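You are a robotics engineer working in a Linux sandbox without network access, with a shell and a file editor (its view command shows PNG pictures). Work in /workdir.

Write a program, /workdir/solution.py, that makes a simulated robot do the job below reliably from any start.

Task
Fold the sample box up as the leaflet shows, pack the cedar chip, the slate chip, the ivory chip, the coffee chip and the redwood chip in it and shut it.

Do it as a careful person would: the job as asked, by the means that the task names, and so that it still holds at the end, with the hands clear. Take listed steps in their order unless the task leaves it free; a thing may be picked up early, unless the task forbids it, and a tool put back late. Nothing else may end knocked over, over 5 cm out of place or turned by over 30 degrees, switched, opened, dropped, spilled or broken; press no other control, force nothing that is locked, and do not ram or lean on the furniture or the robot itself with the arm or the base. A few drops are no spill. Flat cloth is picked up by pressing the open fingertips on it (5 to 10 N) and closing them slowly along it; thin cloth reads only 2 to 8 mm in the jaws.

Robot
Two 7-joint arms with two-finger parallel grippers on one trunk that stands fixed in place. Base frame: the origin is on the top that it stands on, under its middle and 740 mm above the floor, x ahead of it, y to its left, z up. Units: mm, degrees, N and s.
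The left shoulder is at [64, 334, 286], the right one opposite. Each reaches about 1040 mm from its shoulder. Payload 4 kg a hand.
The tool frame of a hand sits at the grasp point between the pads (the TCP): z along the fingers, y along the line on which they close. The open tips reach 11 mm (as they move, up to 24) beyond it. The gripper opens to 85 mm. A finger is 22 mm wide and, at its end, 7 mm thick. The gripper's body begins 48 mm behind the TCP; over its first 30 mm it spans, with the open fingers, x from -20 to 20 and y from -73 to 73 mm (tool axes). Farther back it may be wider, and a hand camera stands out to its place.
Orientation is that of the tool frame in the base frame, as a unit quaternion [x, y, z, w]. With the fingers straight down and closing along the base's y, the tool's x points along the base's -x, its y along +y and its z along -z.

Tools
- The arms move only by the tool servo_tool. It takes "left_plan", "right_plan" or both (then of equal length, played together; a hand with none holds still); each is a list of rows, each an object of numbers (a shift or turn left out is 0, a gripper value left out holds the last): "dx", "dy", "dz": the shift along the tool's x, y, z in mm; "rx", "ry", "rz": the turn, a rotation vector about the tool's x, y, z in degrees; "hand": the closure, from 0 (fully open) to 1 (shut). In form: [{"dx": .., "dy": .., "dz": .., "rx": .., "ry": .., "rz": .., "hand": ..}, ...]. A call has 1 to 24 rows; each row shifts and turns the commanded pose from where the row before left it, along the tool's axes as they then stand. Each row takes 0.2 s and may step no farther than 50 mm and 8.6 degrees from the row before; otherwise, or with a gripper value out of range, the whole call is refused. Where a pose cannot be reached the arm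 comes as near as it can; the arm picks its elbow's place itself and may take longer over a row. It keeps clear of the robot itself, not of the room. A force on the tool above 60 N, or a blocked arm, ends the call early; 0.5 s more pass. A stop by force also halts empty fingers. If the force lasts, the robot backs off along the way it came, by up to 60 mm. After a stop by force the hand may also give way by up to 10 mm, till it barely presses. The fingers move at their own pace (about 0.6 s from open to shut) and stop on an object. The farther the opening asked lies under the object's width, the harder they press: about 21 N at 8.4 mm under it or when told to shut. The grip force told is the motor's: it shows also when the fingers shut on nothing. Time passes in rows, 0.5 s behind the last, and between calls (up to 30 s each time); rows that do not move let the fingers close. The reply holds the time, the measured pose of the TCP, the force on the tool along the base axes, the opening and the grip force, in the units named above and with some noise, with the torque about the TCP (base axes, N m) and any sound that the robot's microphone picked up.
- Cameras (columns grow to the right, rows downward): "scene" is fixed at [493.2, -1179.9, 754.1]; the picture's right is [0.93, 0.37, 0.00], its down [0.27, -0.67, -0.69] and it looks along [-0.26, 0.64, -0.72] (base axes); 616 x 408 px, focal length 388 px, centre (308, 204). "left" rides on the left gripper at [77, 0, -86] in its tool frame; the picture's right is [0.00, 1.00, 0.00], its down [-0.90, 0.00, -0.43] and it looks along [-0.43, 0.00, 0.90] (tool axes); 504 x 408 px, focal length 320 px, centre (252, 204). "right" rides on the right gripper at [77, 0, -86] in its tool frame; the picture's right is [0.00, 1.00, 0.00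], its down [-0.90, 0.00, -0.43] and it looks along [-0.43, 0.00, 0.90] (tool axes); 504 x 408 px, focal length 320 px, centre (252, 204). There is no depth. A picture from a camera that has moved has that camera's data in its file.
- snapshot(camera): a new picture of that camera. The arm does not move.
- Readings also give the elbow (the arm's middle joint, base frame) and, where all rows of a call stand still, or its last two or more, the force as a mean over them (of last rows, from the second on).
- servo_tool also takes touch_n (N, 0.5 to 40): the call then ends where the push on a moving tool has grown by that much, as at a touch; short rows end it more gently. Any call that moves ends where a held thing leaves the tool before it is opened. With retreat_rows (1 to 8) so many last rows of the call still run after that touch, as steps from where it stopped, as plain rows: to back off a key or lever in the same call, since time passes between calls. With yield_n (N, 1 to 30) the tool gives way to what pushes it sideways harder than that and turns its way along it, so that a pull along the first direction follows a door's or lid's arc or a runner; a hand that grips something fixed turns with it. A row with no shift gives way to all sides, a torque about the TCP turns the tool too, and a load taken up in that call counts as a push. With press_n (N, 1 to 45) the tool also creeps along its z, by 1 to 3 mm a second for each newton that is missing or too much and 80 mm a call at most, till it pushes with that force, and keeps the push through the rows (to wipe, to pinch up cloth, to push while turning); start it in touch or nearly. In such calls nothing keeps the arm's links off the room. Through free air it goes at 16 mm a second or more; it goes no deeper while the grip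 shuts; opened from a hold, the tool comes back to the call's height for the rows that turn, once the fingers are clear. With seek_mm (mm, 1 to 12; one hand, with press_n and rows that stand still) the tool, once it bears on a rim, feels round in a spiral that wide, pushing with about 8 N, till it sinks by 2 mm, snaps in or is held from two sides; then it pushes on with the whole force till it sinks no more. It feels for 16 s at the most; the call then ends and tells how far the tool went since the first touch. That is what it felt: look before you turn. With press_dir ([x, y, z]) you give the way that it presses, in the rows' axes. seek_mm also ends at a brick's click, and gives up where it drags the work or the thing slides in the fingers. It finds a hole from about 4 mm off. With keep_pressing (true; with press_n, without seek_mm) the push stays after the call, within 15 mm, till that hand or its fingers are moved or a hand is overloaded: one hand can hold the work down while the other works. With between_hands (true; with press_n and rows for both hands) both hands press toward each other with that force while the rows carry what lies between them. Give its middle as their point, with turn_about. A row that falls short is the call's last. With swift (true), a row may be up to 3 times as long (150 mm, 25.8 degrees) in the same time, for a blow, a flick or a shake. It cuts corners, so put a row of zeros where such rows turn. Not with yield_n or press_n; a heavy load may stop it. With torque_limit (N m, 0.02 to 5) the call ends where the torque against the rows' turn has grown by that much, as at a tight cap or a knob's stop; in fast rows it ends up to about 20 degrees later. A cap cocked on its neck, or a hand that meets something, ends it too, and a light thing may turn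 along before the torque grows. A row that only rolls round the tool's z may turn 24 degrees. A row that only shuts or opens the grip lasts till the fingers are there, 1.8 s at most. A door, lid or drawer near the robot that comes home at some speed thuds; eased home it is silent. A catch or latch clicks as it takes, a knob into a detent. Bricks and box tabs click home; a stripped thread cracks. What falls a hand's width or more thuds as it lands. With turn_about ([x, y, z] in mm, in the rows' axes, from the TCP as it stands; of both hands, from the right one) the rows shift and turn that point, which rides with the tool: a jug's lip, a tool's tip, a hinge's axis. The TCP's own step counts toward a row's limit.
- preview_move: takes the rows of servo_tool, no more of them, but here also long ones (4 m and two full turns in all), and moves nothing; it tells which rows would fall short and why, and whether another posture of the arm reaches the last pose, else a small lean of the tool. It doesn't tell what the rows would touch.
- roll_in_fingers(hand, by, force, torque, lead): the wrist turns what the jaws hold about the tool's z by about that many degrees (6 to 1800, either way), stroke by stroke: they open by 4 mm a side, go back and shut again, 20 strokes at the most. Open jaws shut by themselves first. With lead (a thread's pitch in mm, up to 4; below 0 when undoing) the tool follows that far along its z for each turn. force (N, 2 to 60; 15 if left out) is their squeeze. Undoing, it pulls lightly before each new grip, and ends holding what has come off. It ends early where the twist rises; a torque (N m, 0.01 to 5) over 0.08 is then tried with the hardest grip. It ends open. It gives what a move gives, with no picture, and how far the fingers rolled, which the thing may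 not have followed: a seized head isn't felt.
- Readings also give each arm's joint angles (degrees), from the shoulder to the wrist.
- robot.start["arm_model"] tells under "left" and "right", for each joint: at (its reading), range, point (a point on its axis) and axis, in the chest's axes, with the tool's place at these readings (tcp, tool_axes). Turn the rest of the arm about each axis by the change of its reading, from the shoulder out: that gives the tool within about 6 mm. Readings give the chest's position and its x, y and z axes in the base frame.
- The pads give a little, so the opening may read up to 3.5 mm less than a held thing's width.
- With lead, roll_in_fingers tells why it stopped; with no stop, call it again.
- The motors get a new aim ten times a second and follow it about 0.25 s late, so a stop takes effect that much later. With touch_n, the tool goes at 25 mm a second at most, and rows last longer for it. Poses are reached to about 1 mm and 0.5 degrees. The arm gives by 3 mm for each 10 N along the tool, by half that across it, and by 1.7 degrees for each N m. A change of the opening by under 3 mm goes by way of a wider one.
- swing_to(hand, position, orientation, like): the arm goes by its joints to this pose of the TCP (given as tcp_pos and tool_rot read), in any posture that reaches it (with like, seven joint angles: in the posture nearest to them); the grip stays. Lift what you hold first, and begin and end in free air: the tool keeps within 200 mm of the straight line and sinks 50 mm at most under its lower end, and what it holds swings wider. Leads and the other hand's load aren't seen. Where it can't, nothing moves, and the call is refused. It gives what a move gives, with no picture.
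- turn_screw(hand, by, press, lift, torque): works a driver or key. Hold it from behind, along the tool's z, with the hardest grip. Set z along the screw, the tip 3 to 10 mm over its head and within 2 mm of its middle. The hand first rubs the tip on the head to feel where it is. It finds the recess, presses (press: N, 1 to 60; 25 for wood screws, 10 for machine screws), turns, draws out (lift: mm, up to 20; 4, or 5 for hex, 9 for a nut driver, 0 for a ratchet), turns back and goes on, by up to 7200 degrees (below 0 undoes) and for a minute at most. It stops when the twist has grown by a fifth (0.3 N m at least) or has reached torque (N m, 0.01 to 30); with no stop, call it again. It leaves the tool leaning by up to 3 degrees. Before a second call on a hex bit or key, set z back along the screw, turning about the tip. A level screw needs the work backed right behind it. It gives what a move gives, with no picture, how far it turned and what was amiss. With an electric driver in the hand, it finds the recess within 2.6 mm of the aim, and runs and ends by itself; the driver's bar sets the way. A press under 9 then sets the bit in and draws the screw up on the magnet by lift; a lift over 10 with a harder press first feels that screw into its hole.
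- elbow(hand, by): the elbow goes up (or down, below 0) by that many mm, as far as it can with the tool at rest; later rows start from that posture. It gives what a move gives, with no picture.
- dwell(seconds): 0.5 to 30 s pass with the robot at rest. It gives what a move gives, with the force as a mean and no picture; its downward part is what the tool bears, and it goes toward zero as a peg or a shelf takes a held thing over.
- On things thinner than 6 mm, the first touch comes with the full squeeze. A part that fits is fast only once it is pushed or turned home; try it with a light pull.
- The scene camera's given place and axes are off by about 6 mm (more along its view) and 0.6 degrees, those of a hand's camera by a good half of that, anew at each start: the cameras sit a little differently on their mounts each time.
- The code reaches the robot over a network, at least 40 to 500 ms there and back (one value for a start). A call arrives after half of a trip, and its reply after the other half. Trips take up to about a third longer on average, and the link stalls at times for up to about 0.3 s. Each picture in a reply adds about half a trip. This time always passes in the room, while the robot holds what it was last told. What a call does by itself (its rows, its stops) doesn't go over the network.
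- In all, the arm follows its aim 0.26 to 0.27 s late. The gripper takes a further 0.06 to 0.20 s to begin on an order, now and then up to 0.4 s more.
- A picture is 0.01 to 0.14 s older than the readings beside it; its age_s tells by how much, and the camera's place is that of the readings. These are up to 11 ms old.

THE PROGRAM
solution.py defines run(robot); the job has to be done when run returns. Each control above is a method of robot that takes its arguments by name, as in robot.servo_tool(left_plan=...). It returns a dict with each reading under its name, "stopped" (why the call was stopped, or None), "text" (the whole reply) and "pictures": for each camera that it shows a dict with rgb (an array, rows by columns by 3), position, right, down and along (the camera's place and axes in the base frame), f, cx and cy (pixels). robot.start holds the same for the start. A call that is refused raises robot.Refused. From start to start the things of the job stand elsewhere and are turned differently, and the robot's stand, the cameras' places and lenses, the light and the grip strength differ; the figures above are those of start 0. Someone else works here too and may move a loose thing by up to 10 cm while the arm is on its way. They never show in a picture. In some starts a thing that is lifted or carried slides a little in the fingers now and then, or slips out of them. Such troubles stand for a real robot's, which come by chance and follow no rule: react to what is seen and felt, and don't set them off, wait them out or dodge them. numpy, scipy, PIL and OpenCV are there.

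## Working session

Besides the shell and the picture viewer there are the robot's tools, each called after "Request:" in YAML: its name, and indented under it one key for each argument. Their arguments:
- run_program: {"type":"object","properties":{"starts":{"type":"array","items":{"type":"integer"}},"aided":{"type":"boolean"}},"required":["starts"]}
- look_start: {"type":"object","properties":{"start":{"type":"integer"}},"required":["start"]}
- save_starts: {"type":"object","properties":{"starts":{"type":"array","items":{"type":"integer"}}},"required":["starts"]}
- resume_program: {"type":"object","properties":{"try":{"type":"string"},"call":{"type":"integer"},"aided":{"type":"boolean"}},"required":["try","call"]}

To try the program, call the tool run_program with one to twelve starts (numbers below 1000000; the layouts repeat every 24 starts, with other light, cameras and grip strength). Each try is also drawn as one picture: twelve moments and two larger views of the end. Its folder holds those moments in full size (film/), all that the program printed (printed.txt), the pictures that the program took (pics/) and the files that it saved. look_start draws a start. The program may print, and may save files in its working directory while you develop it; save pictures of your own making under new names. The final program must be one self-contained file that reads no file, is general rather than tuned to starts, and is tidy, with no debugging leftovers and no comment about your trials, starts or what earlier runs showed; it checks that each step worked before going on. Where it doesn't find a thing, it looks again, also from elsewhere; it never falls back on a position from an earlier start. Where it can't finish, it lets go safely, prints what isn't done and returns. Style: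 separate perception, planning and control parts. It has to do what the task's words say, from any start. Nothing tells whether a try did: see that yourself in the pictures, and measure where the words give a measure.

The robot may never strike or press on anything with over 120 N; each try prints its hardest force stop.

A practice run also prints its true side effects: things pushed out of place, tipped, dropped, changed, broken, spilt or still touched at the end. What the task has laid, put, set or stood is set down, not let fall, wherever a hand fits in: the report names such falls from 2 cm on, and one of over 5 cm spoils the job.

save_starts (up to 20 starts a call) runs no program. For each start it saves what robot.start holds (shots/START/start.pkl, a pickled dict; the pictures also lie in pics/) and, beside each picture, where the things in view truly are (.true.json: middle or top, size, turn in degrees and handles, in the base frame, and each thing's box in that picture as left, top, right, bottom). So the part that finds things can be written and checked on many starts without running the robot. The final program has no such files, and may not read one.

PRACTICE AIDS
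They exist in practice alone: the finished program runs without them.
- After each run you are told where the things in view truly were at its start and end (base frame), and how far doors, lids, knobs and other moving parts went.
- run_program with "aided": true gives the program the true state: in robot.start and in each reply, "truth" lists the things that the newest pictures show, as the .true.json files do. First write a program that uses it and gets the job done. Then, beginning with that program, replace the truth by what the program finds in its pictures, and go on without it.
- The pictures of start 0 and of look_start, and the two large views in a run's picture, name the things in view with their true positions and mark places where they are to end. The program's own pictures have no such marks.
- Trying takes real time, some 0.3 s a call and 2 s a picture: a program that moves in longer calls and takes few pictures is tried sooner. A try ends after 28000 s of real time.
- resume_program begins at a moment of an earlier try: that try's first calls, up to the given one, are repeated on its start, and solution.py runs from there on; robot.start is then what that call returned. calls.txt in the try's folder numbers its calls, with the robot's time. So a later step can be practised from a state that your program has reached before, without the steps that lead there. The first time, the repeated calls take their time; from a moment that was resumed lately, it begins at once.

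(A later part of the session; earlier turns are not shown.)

```bash
cd /workdir && wc -l src/* && cat mk.sh && cat src/e_job.py
```

```text
   238 src/a_geom.py
   522 src/b_see.py
   603 src/c_plan.py
   383 src/c_steps.py
   157 src/d_ctl.py
   658 src/e_job.py
  2561 total
#!/bin/bash
cd /workdir; cat src/a_geom.py src/b_see.py src/c_plan.py src/c_steps.py src/d_ctl.py src/e_job.py $(for f in "$@"; do echo dev/$f.py; done) > solution.py; python -c "import ast;ast.parse(open('solution.py').read())"


# ======================================================================================
# The job
# ======================================================================================

CHIP_COUNT, SQUEEZE = 5, 25.0
CLEAR_BOX, CLEAR_CHIP = 0.66, 0.65
GOOD_ENOUGH, BEARABLE = 22.0, 50.0
LID_DOWN = 38.0  # from this angle on, the lid covers the sides by which the box is slid


class Moved(Trouble):
    """A thing is not where the plan had it."""


class Worker:
    """Keeps track of the box, the chips and the room, and brings the hands and the box where a step needs them."""

    def __init__(self, robot):
        self.planner = Planner(robot.start)
        self.hands = Hands(robot, self.planner)
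        self.mounts = {camera: np.zeros(6) for camera in MOUNT_PLAY}
        self.box = self.leaflet = self.table_colours = self.laden = self.lost_at = None
        self.packed, self.doubted = [], []

    # ---- looking ---------------------------------------------------------------------

    def view(self, camera, picture=None):
        picture = picture or self.hands.picture(camera)
        parts = [part for hand, arm in self.planner.arms.items()
                 for part in (self.hands.body(hand), arm.column())]
        return View(camera, picture, tuple(map(np.concatenate, zip(*parts))), self.mounts)

    def view_of(self, target, way, distance, hands=HANDS):
        """A hand camera's picture of the target, taken about along `way`; None if no hand gets there."""
        choices = [(cost + 0.02 * np.linalg.norm(pose[0] - self.hands.aim[hand][0]), hand, pose) for hand in hands
                   for cost, pose in self.planner.lookouts(hand, target, way, distance, OPEN, self.plates())[:3]]
        for _, hand, pose in sorted(choices, key=lambda choice: choice[0]):
            try:
                self.travel(hand, pose)
                return self.view(hand)
            except Trouble as trouble:
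                print("Looking from elsewhere:", trouble)
        return None

    def survey(self):
        """Finds the blank, the room and the chips, and how the cameras sit on their mounts."""
        views = [self.view(camera, picture) for camera, picture in self.hands.robot.start["pictures"].items()]
        views.sort(key=lambda view: view.camera != "scene")
        for attempt in range(3):
            self.box = self.search_blank(views)
            colour = table_colour(views[:1], self.box)
            self.leaflet, _ = find_leaflet(views[:1], [colour], self.box.origin)
            table = find_table(views[:1], [colour], self.box, self.leaflet, self.planner.feet)
            self.planner.room = Room(self.planner.feet, self.leaflet, table)
            views = self.tour()
            if self.calibrated(views, attempt):
                return self.map_table(views)
            views = [view for view in (self.view("scene"), self.view_of(self.box.origin, -UP, 520)) if view]
        raise Trouble("the flat blank is not found")

    def search_blank(self, views):
        box, share = find_blank(views[:1])
        if share < 0.8:
            box, share = find_blank(views)
        return box

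    def tour(self):
        """Pictures of the blank by all the cameras, and of the table round it."""
        views = [self.view_of(self.box.point(spot), 0.4 * heading(azimuth) - UP, 430, [hand]) for hand in HANDS
                 for spot, azimuth in (((0, -40, 0), 0), ((0, 170, 0), 120), ((0, 40, 0), 240))]
        views += [self.view_of(spot, -UP, 470) for spot in self.planner.survey_spots(self.box)]
        return [view for view in views if view] + [self.view("scene")]

    def calibrated(self, views, spare):
        """Fits the blank and the cameras' mounts; False if more than `spare` pictures show it elsewhere."""
        self.box = fit_box(self.box, views, cameras=tuple(MOUNT_PLAY))
        shares = [share for share in (agreement(self.box, [view], least=60) for view in views) if share > 0]
        if len(shares) > spare and sorted(shares)[spare] > 0.5:
            return True
        self.mounts.update(dict.fromkeys(MOUNT_PLAY, np.zeros(6)))
        return False

    def map_table(self, views):
        planner = self.planner
        self.table_colours = {camera: table_colour([view for view in views if view.camera == camera] or views, self.box)
                              for camera in MOUNT_PLAY}
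        table = find_table(views, self.tables_in(views), self.box, self.leaflet, planner.feet)
        planner.room = Room(planner.feet, self.leaflet, table)
        views = views[-1:] + self.seek_chips(views[:-1])
        clutter = find_clutter(views, self.tables_in(views), table, self.plates() + [chip.block for chip in planner.chips])
        planner.room = Room(planner.feet, self.leaflet, table, clutter)

    def tables_in(self, views):
        return [self.table_colours[view.camera] for view in views]

    def missing(self):
        return CHIP_COUNT - len(self.packed) - len(self.planner.chips)

    def seek_chips(self, views, near=None):
        """Finds the chips that are not accounted for, with more pictures till they all show; gives the pictures."""
        planner, known = self.planner, list(self.planner.chips)

        def outlooks():
            for reach, azimuth in ((0, 0), (60, 180), *((140, azimuth) for azimuth in (45, 225, 135, 315))):
                middle = np.mean([chip.centre for chip in planner.chips] or [self.box.origin], 0) if near is None else near
                yield middle + reach * heading(azimuth), 0.25 * heading(azimuth + 90) - UP, 400
            for spot in (self.box.origin, *planner.survey_spots(self.box)):
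                yield spot, -UP, 450

        for outlook in itertools.chain([None], outlooks()):
            views = views + [view for view in [outlook and self.view_of(*outlook)] if view]
            found = chips_on_table(views, self.tables_in(views), planner.room.table, self.leaflet)
            if near is not None:
                found += chips_on_card(views, self.box)
            others = [chip.centre[:2] for chip in known] + [self.box.point(chip.centre)[:2] for chip in self.packed]
            new = [chip for clearness, chip in found
                   if clearness > CLEAR_CHIP and all(np.linalg.norm(chip.centre[:2] - place) > 38 for place in others)]
            planner.chips = (known + new)[:CHIP_COUNT - len(self.packed)]
            if not self.missing():
                break
        return views

    def locate(self, views, creases=()):
        """Fits the box to the pictures; False if they do not bear the fit out."""
        box, share = track_box(self.box, views, creases)
        if share >= CLEAR_BOX:
            self.box = box
        return share >= CLEAR_BOX

    def glance(self, *hands, creases=()):
        return self.locate([self.view(camera) for camera in ("scene", *hands)], creases)

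    def inspect(self, *creases):
        """Takes a good look at the box, and at how far the named creases stand."""
        target, way, views = self.box.point([0, 20, 0]), -UP, []
        if creases:
            target = np.mean([middle for middle, _, _ in self.box.plates(creases)], 0)
            slant = -0.9 if creases[0] == "lid flap" else 0.0 if "lid" in creases[-1] else 0.4
            way = slant * unit((self.box.origin - target) * [1, 1, 0]) - UP
        for distance, swing in ((340, 0 * UP), (450, 0.4 * heading(0)), (450, 0.4 * heading(120)), (520, 0.4 * heading(240))):
            views += [view for view in [self.view_of(target, way + swing, distance)] if view]
            if self.locate(views + [self.view("scene")], creases):
                return
        raise Trouble("the box is not to be seen")

    def keep_track(self, hand):
        if not self.glance(hand):
            self.inspect()

    def expect(self, angles):
        self.box = self.box.folded(angles)

    # ---- getting there ---------------------------------------------------------------

    def plates(self):
        """The box's panels and the chips in it, as blocks."""
        return self.box.plates() + placed_blocks(self.box, [chip.block for chip in self.packed])

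    def travel(self, hand, goal):
        """Takes a hand through free air to a pose, with the other hand out of its way."""
        laden = self.laden == hand
        goal = opened(goal, SQUEEZE) if laden else goal

        def route(body):
            return self.planner.route(hand, self.hands.aim[hand], goal, self.plates(), body, 50.0 * laden)

        self.hands.settle(hand)
        path = None
        if body_gap(*self.planner.body(hand, [goal]), self.hands.body(other(hand))) > 10:
            with contextlib.suppress(Trouble):
                path = route(self.hands.body(other(hand)))
        if not path:
            self.make_way(other(hand), route(None))
            path = route(self.hands.body(other(hand)))
        self.hands.cruise(hand, path, laden)

    def make_way(self, hand, poses, plates=()):
        """Moves an idle hand off if it is near the other one's poses, or near the plates."""
        planner, spheres = self.planner, self.hands.body(hand)
        poses = poses[::len(poses) // 20 + 1] + poses[-1:]
        if body_gap(*spheres, planner.body(other(hand), poses)) >= 40 and block_gap(*spheres, plates) >= 25:
            return
        self.hands.settle(hand)
        now, busy = self.hands.aim[hand], planner.body(other(hand), poses + [self.hands.aim[other(hand)]])
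        for goal in planner.waiting_poses(hand, now, [*self.plates(), *plates], busy)[:12:3]:
            try:
                path = planner.route(hand, now, goal, self.plates(), self.hands.body(other(hand)))
            except Trouble:
                continue
            return self.hands.cruise(hand, path)
        raise Trouble(f"the {hand} hand cannot get out of the way")

    def stand_by(self, shares, poses=(), plates=()):
        """Brings the hands to where their shares begin, and makes sure that the box is still where it was."""
        planned = self.box

        def line_up():
            if len(shares) == 1:
                self.make_way(other(shares[0].hand), [*shares[0].poses(planned), *poses], plates=plates)
            for share in shares[::-1]:
                self.travel(share.hand, share.poses(planned)[0])
            for share in shares[1:]:
                if np.linalg.norm(self.hands.aim[share.hand][0] - share.poses(planned)[0][0]) > 10:
                    self.travel(share.hand, share.poses(planned)[0])

        line_up()
        seen = self.glance(shares[0].hand)
        if not seen:
            self.inspect()
        if np.linalg.norm(self.box.origin - planned.origin) > 15 or abs(wrap(self.box.yaw - planned.yaw)) > 5:
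            raise Moved("the box has moved")
        if not seen:
            line_up()

    def arrange(self, steps, line_up=True):
        """Slides the box till one of the steps can be done, and brings the hands there; gives its key and shares."""
        for _ in range(8):
            try:
                self.recover_chips()
                options = {key: self.planner.assign(step, self.box) for key, step in steps.items()}
                key = min(options, key=lambda key: options[key][0])
                cost, shares = options[key]
                if cost > GOOD_ENOUGH and self.box.angles["lid"] < LID_DOWN and self.improve(steps.values(), cost):
                    continue
                if not shares:
                    raise Trouble("there is no place on the table for this step")
                if line_up:
                    self.stand_by(shares, plates=placed_blocks(self.box, steps[key].plates))
                return key, shares
            except Moved as moved:
                print("Planning anew:", moved)
        raise Trouble("the box could not be brought into place")

    def improve(self, steps, cost):
        """Slides the box to a place where a step costs clearly less, or sets a chip aside that is in the way of that."""
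        shape = self.box.moved(0, 0, 0)
        standing = [side for side in SIDES if self.box.angles[side] > 60]
        parts = [gripping(shape, side) for side in standing] or [dragging(shape)]
        moves = Moves(self.planner, self.box, parts, bool(standing))
        cost, place = moves.best_place(steps, cost - 5)
        if cost > BEARABLE and self.planner.chips and self.box.angles["lid flap"] < 70:
            with self.planner.only([]):
                free = Moves(self.planner, self.box, parts, bool(standing))
                better = free.best_place(steps, cost - 20)[1]
                if better is not None:
                    way = [stop for _, stops in free.legs(better) for stop in stops] + [free.places[better]]
            if better is not None:
                self.clear(np.concatenate([self.box.moved(*stop).edge_points() for stop in way]))
                return True
        for grip, places in moves.legs(place) if place is not None else ():
            self.slide(grip, places)
        return place is not None

    def slide(self, grip, places):
        hand, hands = grip.hand, self.hands
        states = [self.box.moved(*place) for place in places]
        poses = [grip.poses(state)[-1] for state in states]
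        self.stand_by([grip], poses, [plate for state in states[::3] for plate in state.plates()])
        over, closing = grip.path(self.box)
        if grip.part.panel:
            self.take_side(hand, over + closing)
            hands.go(hand, poses[1:] + poses[-1:], 22, holding=True)
            self.box = states[-1]
            self.leave_side(grip, grip.part.panel)
        else:
            hands.go(hand, over + closing)
            hands.press(hand, 10, 6)
            hands.go(hand, [shifted(hands.aim[hand], place.origin - states[0].origin) for place in states[1:]], 10)
            hands.lift(hand, 120)
            self.box = states[-1]
        self.keep_track(hand)

    def take_side(self, hand, poses):
        self.hands.go(hand, poses + poses[-1:] * 2, 18)
        if not 1 < self.hands.width(hand) < 7:
            raise Trouble("the fingers missed the side")

    def leave_side(self, share, side):
        self.expect({side: 89})
        over, closing, *_ = share.path(self.box)
        self.hands.arrive(share.hand, closing[-1:] * 4 + closing[:1] * 3 + over, 22)

    def back_off(self):
        """Lets go of whatever the fingers hold and draws both hands clear."""
        hands = self.hands
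        for hand in HANDS:
            try:
                hands.resync(hand)
                if self.laden == hand and hands.holds(hand):
                    hands.go(hand, [lifted(hands.aim[hand], 15 - hands.aim[hand][0][2])], 5, touch_n=3.0)
< truncated lines 303-348 >
....append(fit_chip([self.view(hand)], there)[0])

    @contextlib.contextmanager
    def carrying(self, hand, chip, grip, poses):
        """Picks a chip up for a way through the poses, and puts it back if that fails."""
        ways = self.planner.picks(hand, chip, self.plates()) if chip in self.planner.chips else {}
        if grip not in ways:
            raise Moved("the chip cannot be taken that way any more")
        path = chip_path(chip, grip, ways[grip][1])
        self.make_way(other(hand), path + poses)
        self.travel(hand, path[0])
        seen, clearness = fit_chip([self.view(hand)], chip)
        self.planner.chips.remove(chip)
        self.lost_at = chip.centre
        if clearness < CLEAR_CHIP:
            if all(np.linalg.norm(chip.centre - place) > 6 for place in self.doubted):
                self.doubted.append(chip.centre)
                raise Moved("the chip is not to be seen where it was")
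            seen = chip
        path = chip_path(seen, grip, ways[grip][1])
        self.pick(hand, path, CHIP[int(grip[2])])
        self.laden = hand
        try:
            self.hands.go(hand, [opened(pose, SQUEEZE) for pose in path[-2::-1]], 25, holding=True)
            yield
            self.lost_at = None
        except Trouble:
            if self.hands.holds(hand):
                self.put(hand, path)
            else:
                self.laden, self.lost_at = None, self.hands.aim[hand][0] * [1, 1, 0]
            raise

    def pick(self, hand, path, span):
        hands = self.hands
        hands.go(hand, [lifted(path[-1], 35)])
        if hands.go(hand, path[-1:], 10, touch_n=8.0):
            raise Trouble("a finger came down on something beside the chip")
        hands.go(hand, [opened(path[-1], SQUEEZE)] * 5)
        if abs(hands.width(hand) - span + 1.5) > 4:
            raise Trouble("the fingers did not get the chip")

    def put(self, hand, poses):
        """Carries the chip over its place, lowers it till it touches, and lets go."""
        hands, (over, near, down) = self.hands, (opened(pose, SQUEEZE) for pose in poses)
        self.travel(hand, over)
        if not hands.go(hand, [near], 20, holding=True, touch_n=6.0):
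            hands.go(hand, [lifted(down, -22)], 4, holding=True, touch_n=3.0)
        if not hands.holds(hand) or hands.aim[hand][0][2] > down[0][2] + 14:
            hands.arrive(hand, [over], 25)
            raise Trouble("the chip did not get down to its place")
        down = opened(hands.aim[hand], poses[-1][2])
        hands.arrive(hand, [down] * 4 + [lifted(down, 25), poses[0]], 25)
        self.laden = None


class Job(Worker):
    """The leaflet's steps, the packing and the shutting, each checked and repeated if need be."""

    def stages(self):
        return {"finding the things": self.survey, "folding up the sides": self.fold_sides,
                "rolling the front wall": self.fold_front, "folding the back and the lid": self.fold_back,
                "packing the chips": self.pack, "shutting the box": self.shut}

    def fold_sides(self):
        self.crease(SIDES, raising_side, self.raise_side, 72)

    def fold_front(self):
        self.crease(("left front ear", "right front ear"), turning_ear, self.turn_ear, 72)
        self.crease(("front wall",), tilting, self.tilt, 10)
        self.crease(SIDES, squaring, self.square, None)
        self.crease(("inner wall",), lambda shape, _: rolling(shape), self.roll, None)

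    def fold_back(self):
        self.crease(("left back ear", "right back ear"), turning_ear, self.turn_ear, 72)
        self.crease(("back wall",), tilting, self.tilt, 15)
        self.crease((*WINGS, "lid flap"), crimping, self.crimp, 36)
        self.crease(("lid flap",), lambda shape, _: flattening(shape), self.flatten, 86)

    def shut(self):
        self.crease(("lid",), lambda shape, _: creasing_lid(shape), self.crease_lid, 8)
        self.crease(("lid",), lambda shape, _: tucking(shape), self.tuck, LID_DOWN)
        self.crease(("lid",), lambda shape, _: closing_lid(shape), self.close_lid, None)

    def crease(self, panels, plan, action, least):
        """Works on the panels till each is folded by at least so much, or, without `least`, till each was worked on."""
        waiting, failures = list(panels), 0
        while waiting := [panel for panel in waiting if least is None or self.box.angles[panel] < least]:
            steps = {panel: plan(self.box.moved(0, 0, 0), panel) for panel in waiting}
            for part in (part for step in steps.values() for part in step.parts):
                part.costs = part.costs + 5 * failures * self.planner.rng.normal(size=len(part.costs))
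            panel = waiting[0]
            try:
                panel, shares = self.arrange(steps)
                action(panel, *shares)
                if least is not None and self.box.angles[panel] < least:
                    raise Trouble(f"it stands at {self.box.angles[panel]:.0f} degrees")
                waiting.remove(panel)
            except Trouble as trouble:
                failures += 1
                if failures > 3 + 2 * len(panels):
                    raise Trouble(f"the {panel} is not folded: {trouble}")
                print(f"Trying the {panel} again:", trouble)
                self.back_off()
                self.inspect(*limb(panel))

    def hold(self, holder, worker, force):
        over, down = holder.path(self.box)
        self.hands.go(holder.hand, over + down, 20)
        self.hands.press(holder.hand, force, keep_pressing=True)
        self.glance(worker.hand)

    def raise_side(self, side, worker, holder):
        hand, hands = worker.hand, self.hands
        self.hold(holder, worker, 24)
        if self.box.angles[side] < 12:
            over, beside, *_ = worker.path(self.box)
            hands.arrive(hand, over + beside, 20)
            self.lift_edge(hand, side, stylus(self.box, side, *worker.variant, True))
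            self.expect({side: 20})
            if not self.glance(hand, holder.hand, creases=[side]) or self.box.angles[side] < 12:
                raise Trouble("the finger slipped off the edge")
        over, _, folding, away = worker.path(self.box)
        hands.arrive(hand, over + folding[:1], 20)
        hands.go(hand, folding, 6)
        hands.dwell(10)
        hands.arrive(hand, away, 15)
        hands.lift(holder.hand)
        self.expect({side: 86} | dict.fromkeys(family(side)[1:], -18))
        self.inspect(*family(side))

    def lift_edge(self, hand, side, pose, push=16.0):
        """Feels for the table, pushes against the card's edge till the pads bite, and lifts it."""
        hands, outward, height = self.hands, self.box.crease(side)[1], -2.0
        for _ in range(4):
            hands.go(hand, [pose(WALL + 5, height)], 4)
            if hands.force(hand)[2] > 4:
                break
            height -= 3
        else:
            raise Trouble("the finger found no table beside the edge")
        depth = 0.4 * push
        for _ in range(7):
            height += np.clip((hands.force(hand)[2] - 6) / 2.6, -2, 2)
            hands.go(hand, [pose(WALL - depth, height)], 4)
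            missing = push - hands.force(hand) @ outward + 0.4 * max(hands.force(hand)[2], 0)
            if missing < 1:
                break
            depth += min(1.2 * missing, 6)
        height = min(height + max(hands.force(hand)[2], 0) / 2.6, 0)
        hands.go(hand, [pose(WALL * cosd(a) - depth - min(a / 8, 2), WALL * sind(a) + height) for a in (0, 15, 30, 45)], 3)
        hands.arrive(hand, [pose(WALL + 10, 24), pose(WALL + 10, 70)], 12)

    def turn_ear(self, ear, worker, holder):
        self.hold(holder, worker, 18)
        over, folding, away = worker.path(self.box)
        self.hands.go(worker.hand, over + folding, 15)
        self.hands.dwell(8)
        self.hands.arrive(worker.hand, away, 20)
        self.hands.lift(holder.hand)
        self.expect({ear: 88})
        self.inspect(ear)

    def tilt(self, wall, worker):
        over, closing, rocking = worker.path(self.box)
        self.take_side(worker.hand, over + closing)
        self.hands.go(worker.hand, rocking, 8, holding=True)
        self.hands.dwell(6)
        self.hands.go(worker.hand, rocking[::-1] + closing[-1:], 8, holding=True)
        self.leave_side(worker, SIDES[int(worker.variant[0] > 0)])
        self.expect({wall: 27})
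        self.inspect(wall)

    def square(self, side, worker):
        self.take_side(worker.hand, worker.poses(self.box))
        self.leave_side(worker, side)

    def roll(self, _, worker, holder):
        hand, hands = worker.hand, self.hands
        self.hold(holder, worker, 24)
        over, raising, rolling_in, rocking, away, onto = worker.path(self.box)
        hands.go(hand, over + raising[:-2], 9)
        rolling_in = raising[-2:] + rolling_in
        for first in range(0, len(rolling_in), 3):
            hands.go(hand, rolling_in[first:first + 3], 10)
            if hands.force(hand)[2] > 25:
                raise Trouble("the inner wall does not go down")
        self.rock_shut(hand, rocking)
        home = self.press_tabs(hand, 22, 28)
        hands.arrive(hand, away, 20)
        if not home:
            hands.go(hand, onto, 15)
            home = self.press_tabs(hand, 15, 22)
            hands.lift(hand)
        hands.lift(holder.hand)
        if not home:
            raise Trouble("the tabs did not click home")
        upright = dict.fromkeys((*SIDES, "left front ear", "right front ear", "front wall"), 90)
        self.expect(upright | {"wall top": 81, "inner wall": 99})
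        self.keep_track(hand)

    def rock_shut(self, hand, rocking):
        """Rocks the squeezing fingers, which lets the tabs creep along the base, till the wall is double."""
        raised = 0.0
        for _ in range(12):
            if self.hands.width(hand) > 11:
                self.hands.go(hand, [lifted(pose, raised) for pose in rocking])
                raised = np.clip(raised + self.hands.force(hand)[2] / 4, -3, 6)
        if not 7.5 < self.hands.width(hand) < 13:
            raise Trouble("the inner wall does not come up to the front wall")

    def press_tabs(self, hand, *forces):
        """Presses harder and harder till both tabs have been heard to click; False if they have not."""
        for force in forces:
            if self.hands.clicks < 2:
                self.hands.press(hand, force, 12)
        return self.hands.clicks >= 2

    def crimp(self, panel, worker):
        over, closing, folding, away = worker.path(self.box)
        self.hands.go(worker.hand, over + closing, 12)
        if not 1 < self.hands.width(worker.hand) < 14:
            raise Trouble("the fingers missed the edge")
        self.hands.go(worker.hand, folding, 15)
        self.hands.dwell(5)
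        self.hands.arrive(worker.hand, away, 15)
        self.expect({panel: 55})
        self.inspect(panel)

    def flatten(self, flap, worker, holder):
        self.box = self.box.folded({}, "back wall")
        try:
            self.hold(holder, worker, 18)
            over, folding, away = worker.path(self.box)
            self.hands.go(worker.hand, over + folding, 8)
            self.hands.dwell(10)
            self.hands.arrive(worker.hand, away, 15)
            self.hands.resync(holder.hand)
            self.hands.arrive(holder.hand, holder.poses(self.box)[::-1], 12)
        finally:
            self.box = self.box.folded({}, "base")
        self.expect({flap: 96})
        self.inspect(flap)

    def pack(self):
        for _ in range(CHIP_COUNT + 10):
            try:
                if self.missing() and not self.planner.chips and self.lost_at is None:
                    self.lost_at = self.box.point([0, -250, 0])
                self.recover_chips()
                if not self.planner.chips:
                    break
                self.pack_one()
            except Trouble as trouble:
                print("Trying a chip again:", trouble)
                self.back_off()
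                self.inspect()
        if len(self.packed) < CHIP_COUNT:
            raise Trouble(f"only {len(self.packed)} chips are in the box")

    def pack_one(self):
        shape = self.box.moved(0, 0, 0)
        picks = {(chip, hand): self.planner.picks(hand, chip, []) for chip in self.planner.chips for hand in HANDS}
        for slot in free_slots(self.packed):
            steps = {key: packing(shape, slot, self.packed, *key, ways) for key, ways in picks.items() if ways}
            if any(len(step.parts[0].costs) for step in steps.values()):
                break
        else:
            return self.clear(self.box.edge_points())
        (chip, hand), (share,) = self.arrange(steps, line_up=False)
        with self.carrying(hand, chip, tuple(share.variant[:3]), share.poses(self.box)):
            self.stand_by([share])
            self.put(hand, share.poses(self.box))
        seen, clearness = fit_chip([self.view(hand)], slot_place(self.box, slot))
        self.count_as_packed(seen if clearness > CLEAR_CHIP else slot_place(self.box, slot))

    def crease_lid(self, lid, worker, stop):
        before, there = stop.path(self.box)
        self.hands.go(stop.hand, before + there, 15)
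        over, folding, away = worker.path(self.box)
        self.hands.go(worker.hand, over + folding, 12)
        self.hands.dwell(10)
        self.hands.arrive(worker.hand, away, 15)
        self.hands.arrive(stop.hand, there[:1] + before)
        self.expect({"back wall": 52, lid: 19})
        self.inspect("back wall", lid)

    def tuck(self, lid, *shares):
        self.glance(*HANDS)
        over, rising, down, away = zip(*(share.path(self.box) for share in shares))
        for stretch, step in ((over, 20), (rising, 15), (down, 10), (away, 12)):
            self.hands.move({share.hand: poses for share, poses in zip(shares, stretch)}, step)
        self.expect({"back wall": 89, lid: 68, "left lid wing": 87, "right lid wing": 87})
        self.inspect("back wall", lid)

    def close_lid(self, lid, worker):
        hand, hands = worker.hand, self.hands
        over, entering, leaving, home, away = worker.path(self.box)
        hands.go(hand, over + entering, 6)
        hands.arrive(hand, leaving, 15)
        hands.go(hand, home[:1], 15)
        if hands.go(hand, home[1:], 5, touch_n=14.0) and hands.aim[hand][0][2] > home[1][0][2] - 4:
            raise Trouble("the flap does not go in")
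        hands.dwell(15)
        hands.arrive(hand, [lifted(hands.aim[hand], 15), away[-1]], 15)
        self.expect({"back wall": 90, lid: 90})
        self.inspect(lid)
        if self.box.angles[lid] < 86:
            raise Trouble("the lid does not stay down")


def run(robot):
    job = Job(robot)
    stages = job.stages()
    try:
        for name in list(stages):
            stages[name]()
            del stages[name]
    except (Trouble, robot.Refused) as trouble:
        print(f"Not done: {', '.join(stages)} ({trouble}).")
    job.back_off()
```

```bash
cd /workdir && cat src/a_geom.py
```

```text
"""Folds the sample box, packs the five chips and shuts the lid.

Parts: geometry (the blank's net), perception, planning, control, and the job itself.
Lengths are in mm, angles in degrees, forces in N.
"""
import contextlib
import itertools
import re

import cv2
import numpy as np
from scipy import ndimage, sparse
from scipy.sparse.csgraph import dijkstra
from scipy.spatial import ConvexHull, KDTree
from scipy.spatial.distance import cdist
from scipy.spatial.transform import Rotation

# ======================================================================================
# Geometry
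# ======================================================================================

UP = np.array([0.0, 0.0, 1.0])
FLIPS = (1, -1)


class Trouble(Exception):
    """A step could not be planned or did not work."""


def unit(v):
    v = np.asarray(v, float)
    return v / np.maximum(np.linalg.norm(v, axis=-1, keepdims=True), 1e-9)


def dot(a, b):
    return np.sum(a * b, axis=-1)


def turn(axis, degrees):
    x, y, z = unit(axis)
    cross = np.array([[0, -z, y], [z, 0, -x], [-y, x, 0]])
    return np.eye(3) + sind(degrees) * cross + (1 - cosd(degrees)) * cross @ cross


def cosd(degrees):
    return np.cos(np.radians(degrees))


def sind(degrees):
    return np.sin(np.radians(degrees))


def wrap(degrees, period=360.0):
    return (degrees + period / 2) % period - period / 2


def heading(degrees):
    return np.array([cosd(degrees), sind(degrees), 0.0])


def bearing(v):
    return np.degrees(np.arctan2(v[..., 1], v[..., 0]))


def tool_frame(along, closing):
    """Orientation of a hand whose fingers point `along` and close along `closing`."""
    z = unit(along)
    y = unit(closing - z * (closing @ z))
    return np.column_stack([np.cross(y, z), y, z])


def tip_reach(width):
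    """How far the fingertips stand out beyond the TCP at this opening."""
    return np.sqrt(57.5 ** 2 - (width / 2 - 5.7) ** 2) - 33.0


def level(points, height=0.0):
    return np.concatenate([points, np.full((*points.shape[:-1], 1), height)], -1)


def lattice(low, high, step):
    return np.stack(np.meshgrid(*[np.arange(a, b + step / 2, step) for a, b in zip(low, high)], indexing="ij"), -1)


def disc(middle, radius, step):
    """The points (x, y) of a lattice that lie within a circle."""
    points = lattice((-radius, -radius), (radius, radius), step).reshape(-1, 2)
    return points[np.linalg.norm(points, axis=1) <= radius] + np.asarray(middle)[:2]


def rim(outline, step, margin=3.0):
    """Points along a polygon's sides, with their outward normals."""
    outline = np.asarray(outline, float)
    ahead = np.roll(outline, -1, 0)
    winding = np.sign(np.sum(outline[:, 0] * ahead[:, 1] - outline[:, 1] * ahead[:, 0]))
    points, normals = [], []
    for a, b in zip(outline, ahead):
        length = np.linalg.norm(b - a) - 2 * margin
        count = int(round(length / step))
        along = unit(b - a)
        points += [a + along * (margin + length * (k + 0.5) / count) for k in range(count)]
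        normals += [winding * np.array([along[1], -along[0]])] * max(count, 0)
    return np.array(points).reshape(-1, 2), np.array(normals).reshape(-1, 2)


CARD = 3.0
WALL = 48.0
CHIP = np.array([45.0, 70.0, 19.0])
CHIP_OUTLINE = CHIP[:2] / 2 * [(-1, -1), (1, -1), (1, 1), (-1, 1)]
SIDE_X, EAR_Y, END_Y, LID_Y, FLAP_Y, WING_X = 111.5, 83.3, 86.5, 134.4, 297.7, 107.0


def _net():
    """The flat blank: panel -> (parent, point on its crease, direction away from it, outline).

    The origin is the middle of the base, X runs to the right side and Y towards the lid.
    """
    def strip(half, y0, y1):
        return [(-half, y0), (half, y0), (half, y1), (-half, y1)]

    inner = [(109.5, -141.5), (106.5, -186.5), (80, -186.5), (78, -189.3), (48.5, -189.3), (46.5, -186.5)]
    net = {
        "base": (None, (0, 0), (0, 1), strip(SIDE_X, -END_Y, END_Y)),
        "front wall": ("base", (0, -END_Y), (0, -1), strip(SIDE_X, -END_Y, -134.6)),
        "wall top": ("front wall", (0, -134.6), (0, -1), strip(110.0, -134.6, -141.5)),
        "inner wall": ("wall top", (0, -141.5), (0, -1), inner + [(-x, y) for x, y in inner[::-1]]),
        "back wall": ("base", (0, END_Y), (0, 1), strip(SIDE_X, END_Y, LID_Y)),
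        "lid": ("back wall", (0, LID_Y), (0, 1), strip(WING_X, LID_Y, FLAP_Y)),
        "lid flap": ("lid", (0, FLAP_Y), (0, 1), [(-102, FLAP_Y), (102, FLAP_Y), (90, 336), (-90, 336)]),
    }
    for word, s in (("right", 1), ("left", -1)):
        def mirrored(points):
            return [(s * x, y) for x, y in points]

        side = word + " side"
        net[side] = ("base", (s * SIDE_X, 0), (s, 0),
                     mirrored([(SIDE_X, -EAR_Y), (159.5, -EAR_Y), (159.5, EAR_Y), (SIDE_X, EAR_Y)]))
        net[word + " front ear"] = (side, (s * 136, -EAR_Y), (0, -1), mirrored(
            [(114.5, -EAR_Y), (114.5, -142), (147.5, -142), (157.5, -123.5), (157.5, -EAR_Y)]))
        net[word + " back ear"] = (side, (s * 136, EAR_Y), (0, 1), mirrored(
            [(114.5, EAR_Y), (114.5, 137.5), (147.5, 137.5), (157.5, 118.5), (157.5, EAR_Y)]))
        net[word + " lid wing"] = ("lid", (s * WING_X, 225), (s, 0), mirrored(
            [(WING_X, 140), (117, 146), (126, 152), (137, 167), (146.8, 185), (146.5, 275), (WING_X, 290)]))
    return {name: (parent, np.array([*at, CARD / 2]), np.array([*out, 0.0]), np.array(outline, float))
            for name, (parent, at, out, outline) in net.items()}


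NET = _net()
HULLS = {panel: ConvexHull(NET[panel][3]).equations for panel in NET}
SIDES, WINGS = ("left side", "right side"), ("left lid wing", "right lid wing")


def covers(panel, flat, margin=0.0):
    return (flat @ HULLS[panel][:, :2].T + HULLS[panel][:, 2] < margin).all(-1)


def on_blank(flat, margin=0.0):
    return np.any([covers(panel, flat, margin) for panel in NET], 0)


def family(panel):
    """The panel and all that hang on it."""
    return [panel] + [member for child in NET if NET[child][0] == panel for member in family(child)]


def limb(panel):
    """All the panels of the chain on the base that this one belongs to."""
    return family(panel) if NET[panel][0] == "base" else limb(NET[panel][0])


def side_sign(panel):
    return np.sign(NET[panel][1][0])


class Box:
    """Where the blank lies, how far each crease is folded, and whether it is tipped onto an end wall."""

    def __init__(self, origin, yaw, angles=None, rests_on="base"):
        self.origin = np.array([origin[0], origin[1], 0.0])
        self.yaw, self.rests_on = float(yaw), rests_on
        self.angles = dict.fromkeys(NET, 0.0) | (angles or {})
        self.axes = turn(UP, self.yaw)
        self._placed = {None: self._hinged(self.axes, self.origin, rests_on, -self.angles[rests_on])}

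    @staticmethod
    def _hinged(rot, shift, panel, angle):
        _, at, (x, y, _), _ = NET[panel]
        own = turn((y, -x, 0), angle)
        return rot @ own, shift + rot @ (at - own @ at)

    def folded(self, angles, rests_on=None):
        return Box(self.origin, self.yaw, self.angles | angles, rests_on or self.rests_on)

    def moved(self, x, y, yaw):
        return Box((x, y), yaw, self.angles, self.rests_on)

    def placement(self, panel=None):
        """Rotation and shift that take the panel from the flat net to the base frame."""
        if panel not in self._placed:
            self._placed[panel] = self._hinged(*self.placement(NET[panel][0]), panel, self.angles[panel])
        return self._placed[panel]

    def point(self, p, panel=None):
        rot, shift = self.placement(panel)
        return np.asarray(p, float) @ rot.T + shift

    def local(self, p):
        return (np.asarray(p, float) - self.origin) @ self.axes

    def crease(self, panel):
        """A point on the panel's crease, its unfolded direction and the side it folds to."""
        parent, at, out, _ = NET[panel]
        rot = self.placement(parent)[0]
        return self.point(at, parent), rot @ out, rot @ UP

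    def plates(self, panels=NET):
        """The panels as blocks (middle, axes, half sizes)."""
        spans = {panel: (NET[panel][3].min(0), NET[panel][3].max(0)) for panel in panels}
        return [(self.point([*(low + high) / 2, CARD / 2], panel), self.placement(panel)[0],
                 np.array([*(high - low) / 2, CARD / 2])) for panel, (low, high) in spans.items()]

    def edge_points(self):
        """Points along all the panels' edges."""
        return np.concatenate([self.point(level(np.concatenate([flat, rim(flat, 35.0)[0]]), CARD / 2), panel)
                               for panel, (_, _, _, flat) in NET.items()])

    def balance_point(self):
        middles, _, halves = (np.array(part) for part in zip(*self.plates()))
        return np.average(middles, 0, halves.prod(1))


class Chip:
    """A chip lying flat: its middle and the direction of its short side."""

    def __init__(self, centre, yaw):
        self.centre, self.yaw = np.asarray(centre, float), float(yaw)
        self.axes = turn(UP, self.yaw)
        self.block = self.centre, self.axes, CHIP / 2
```

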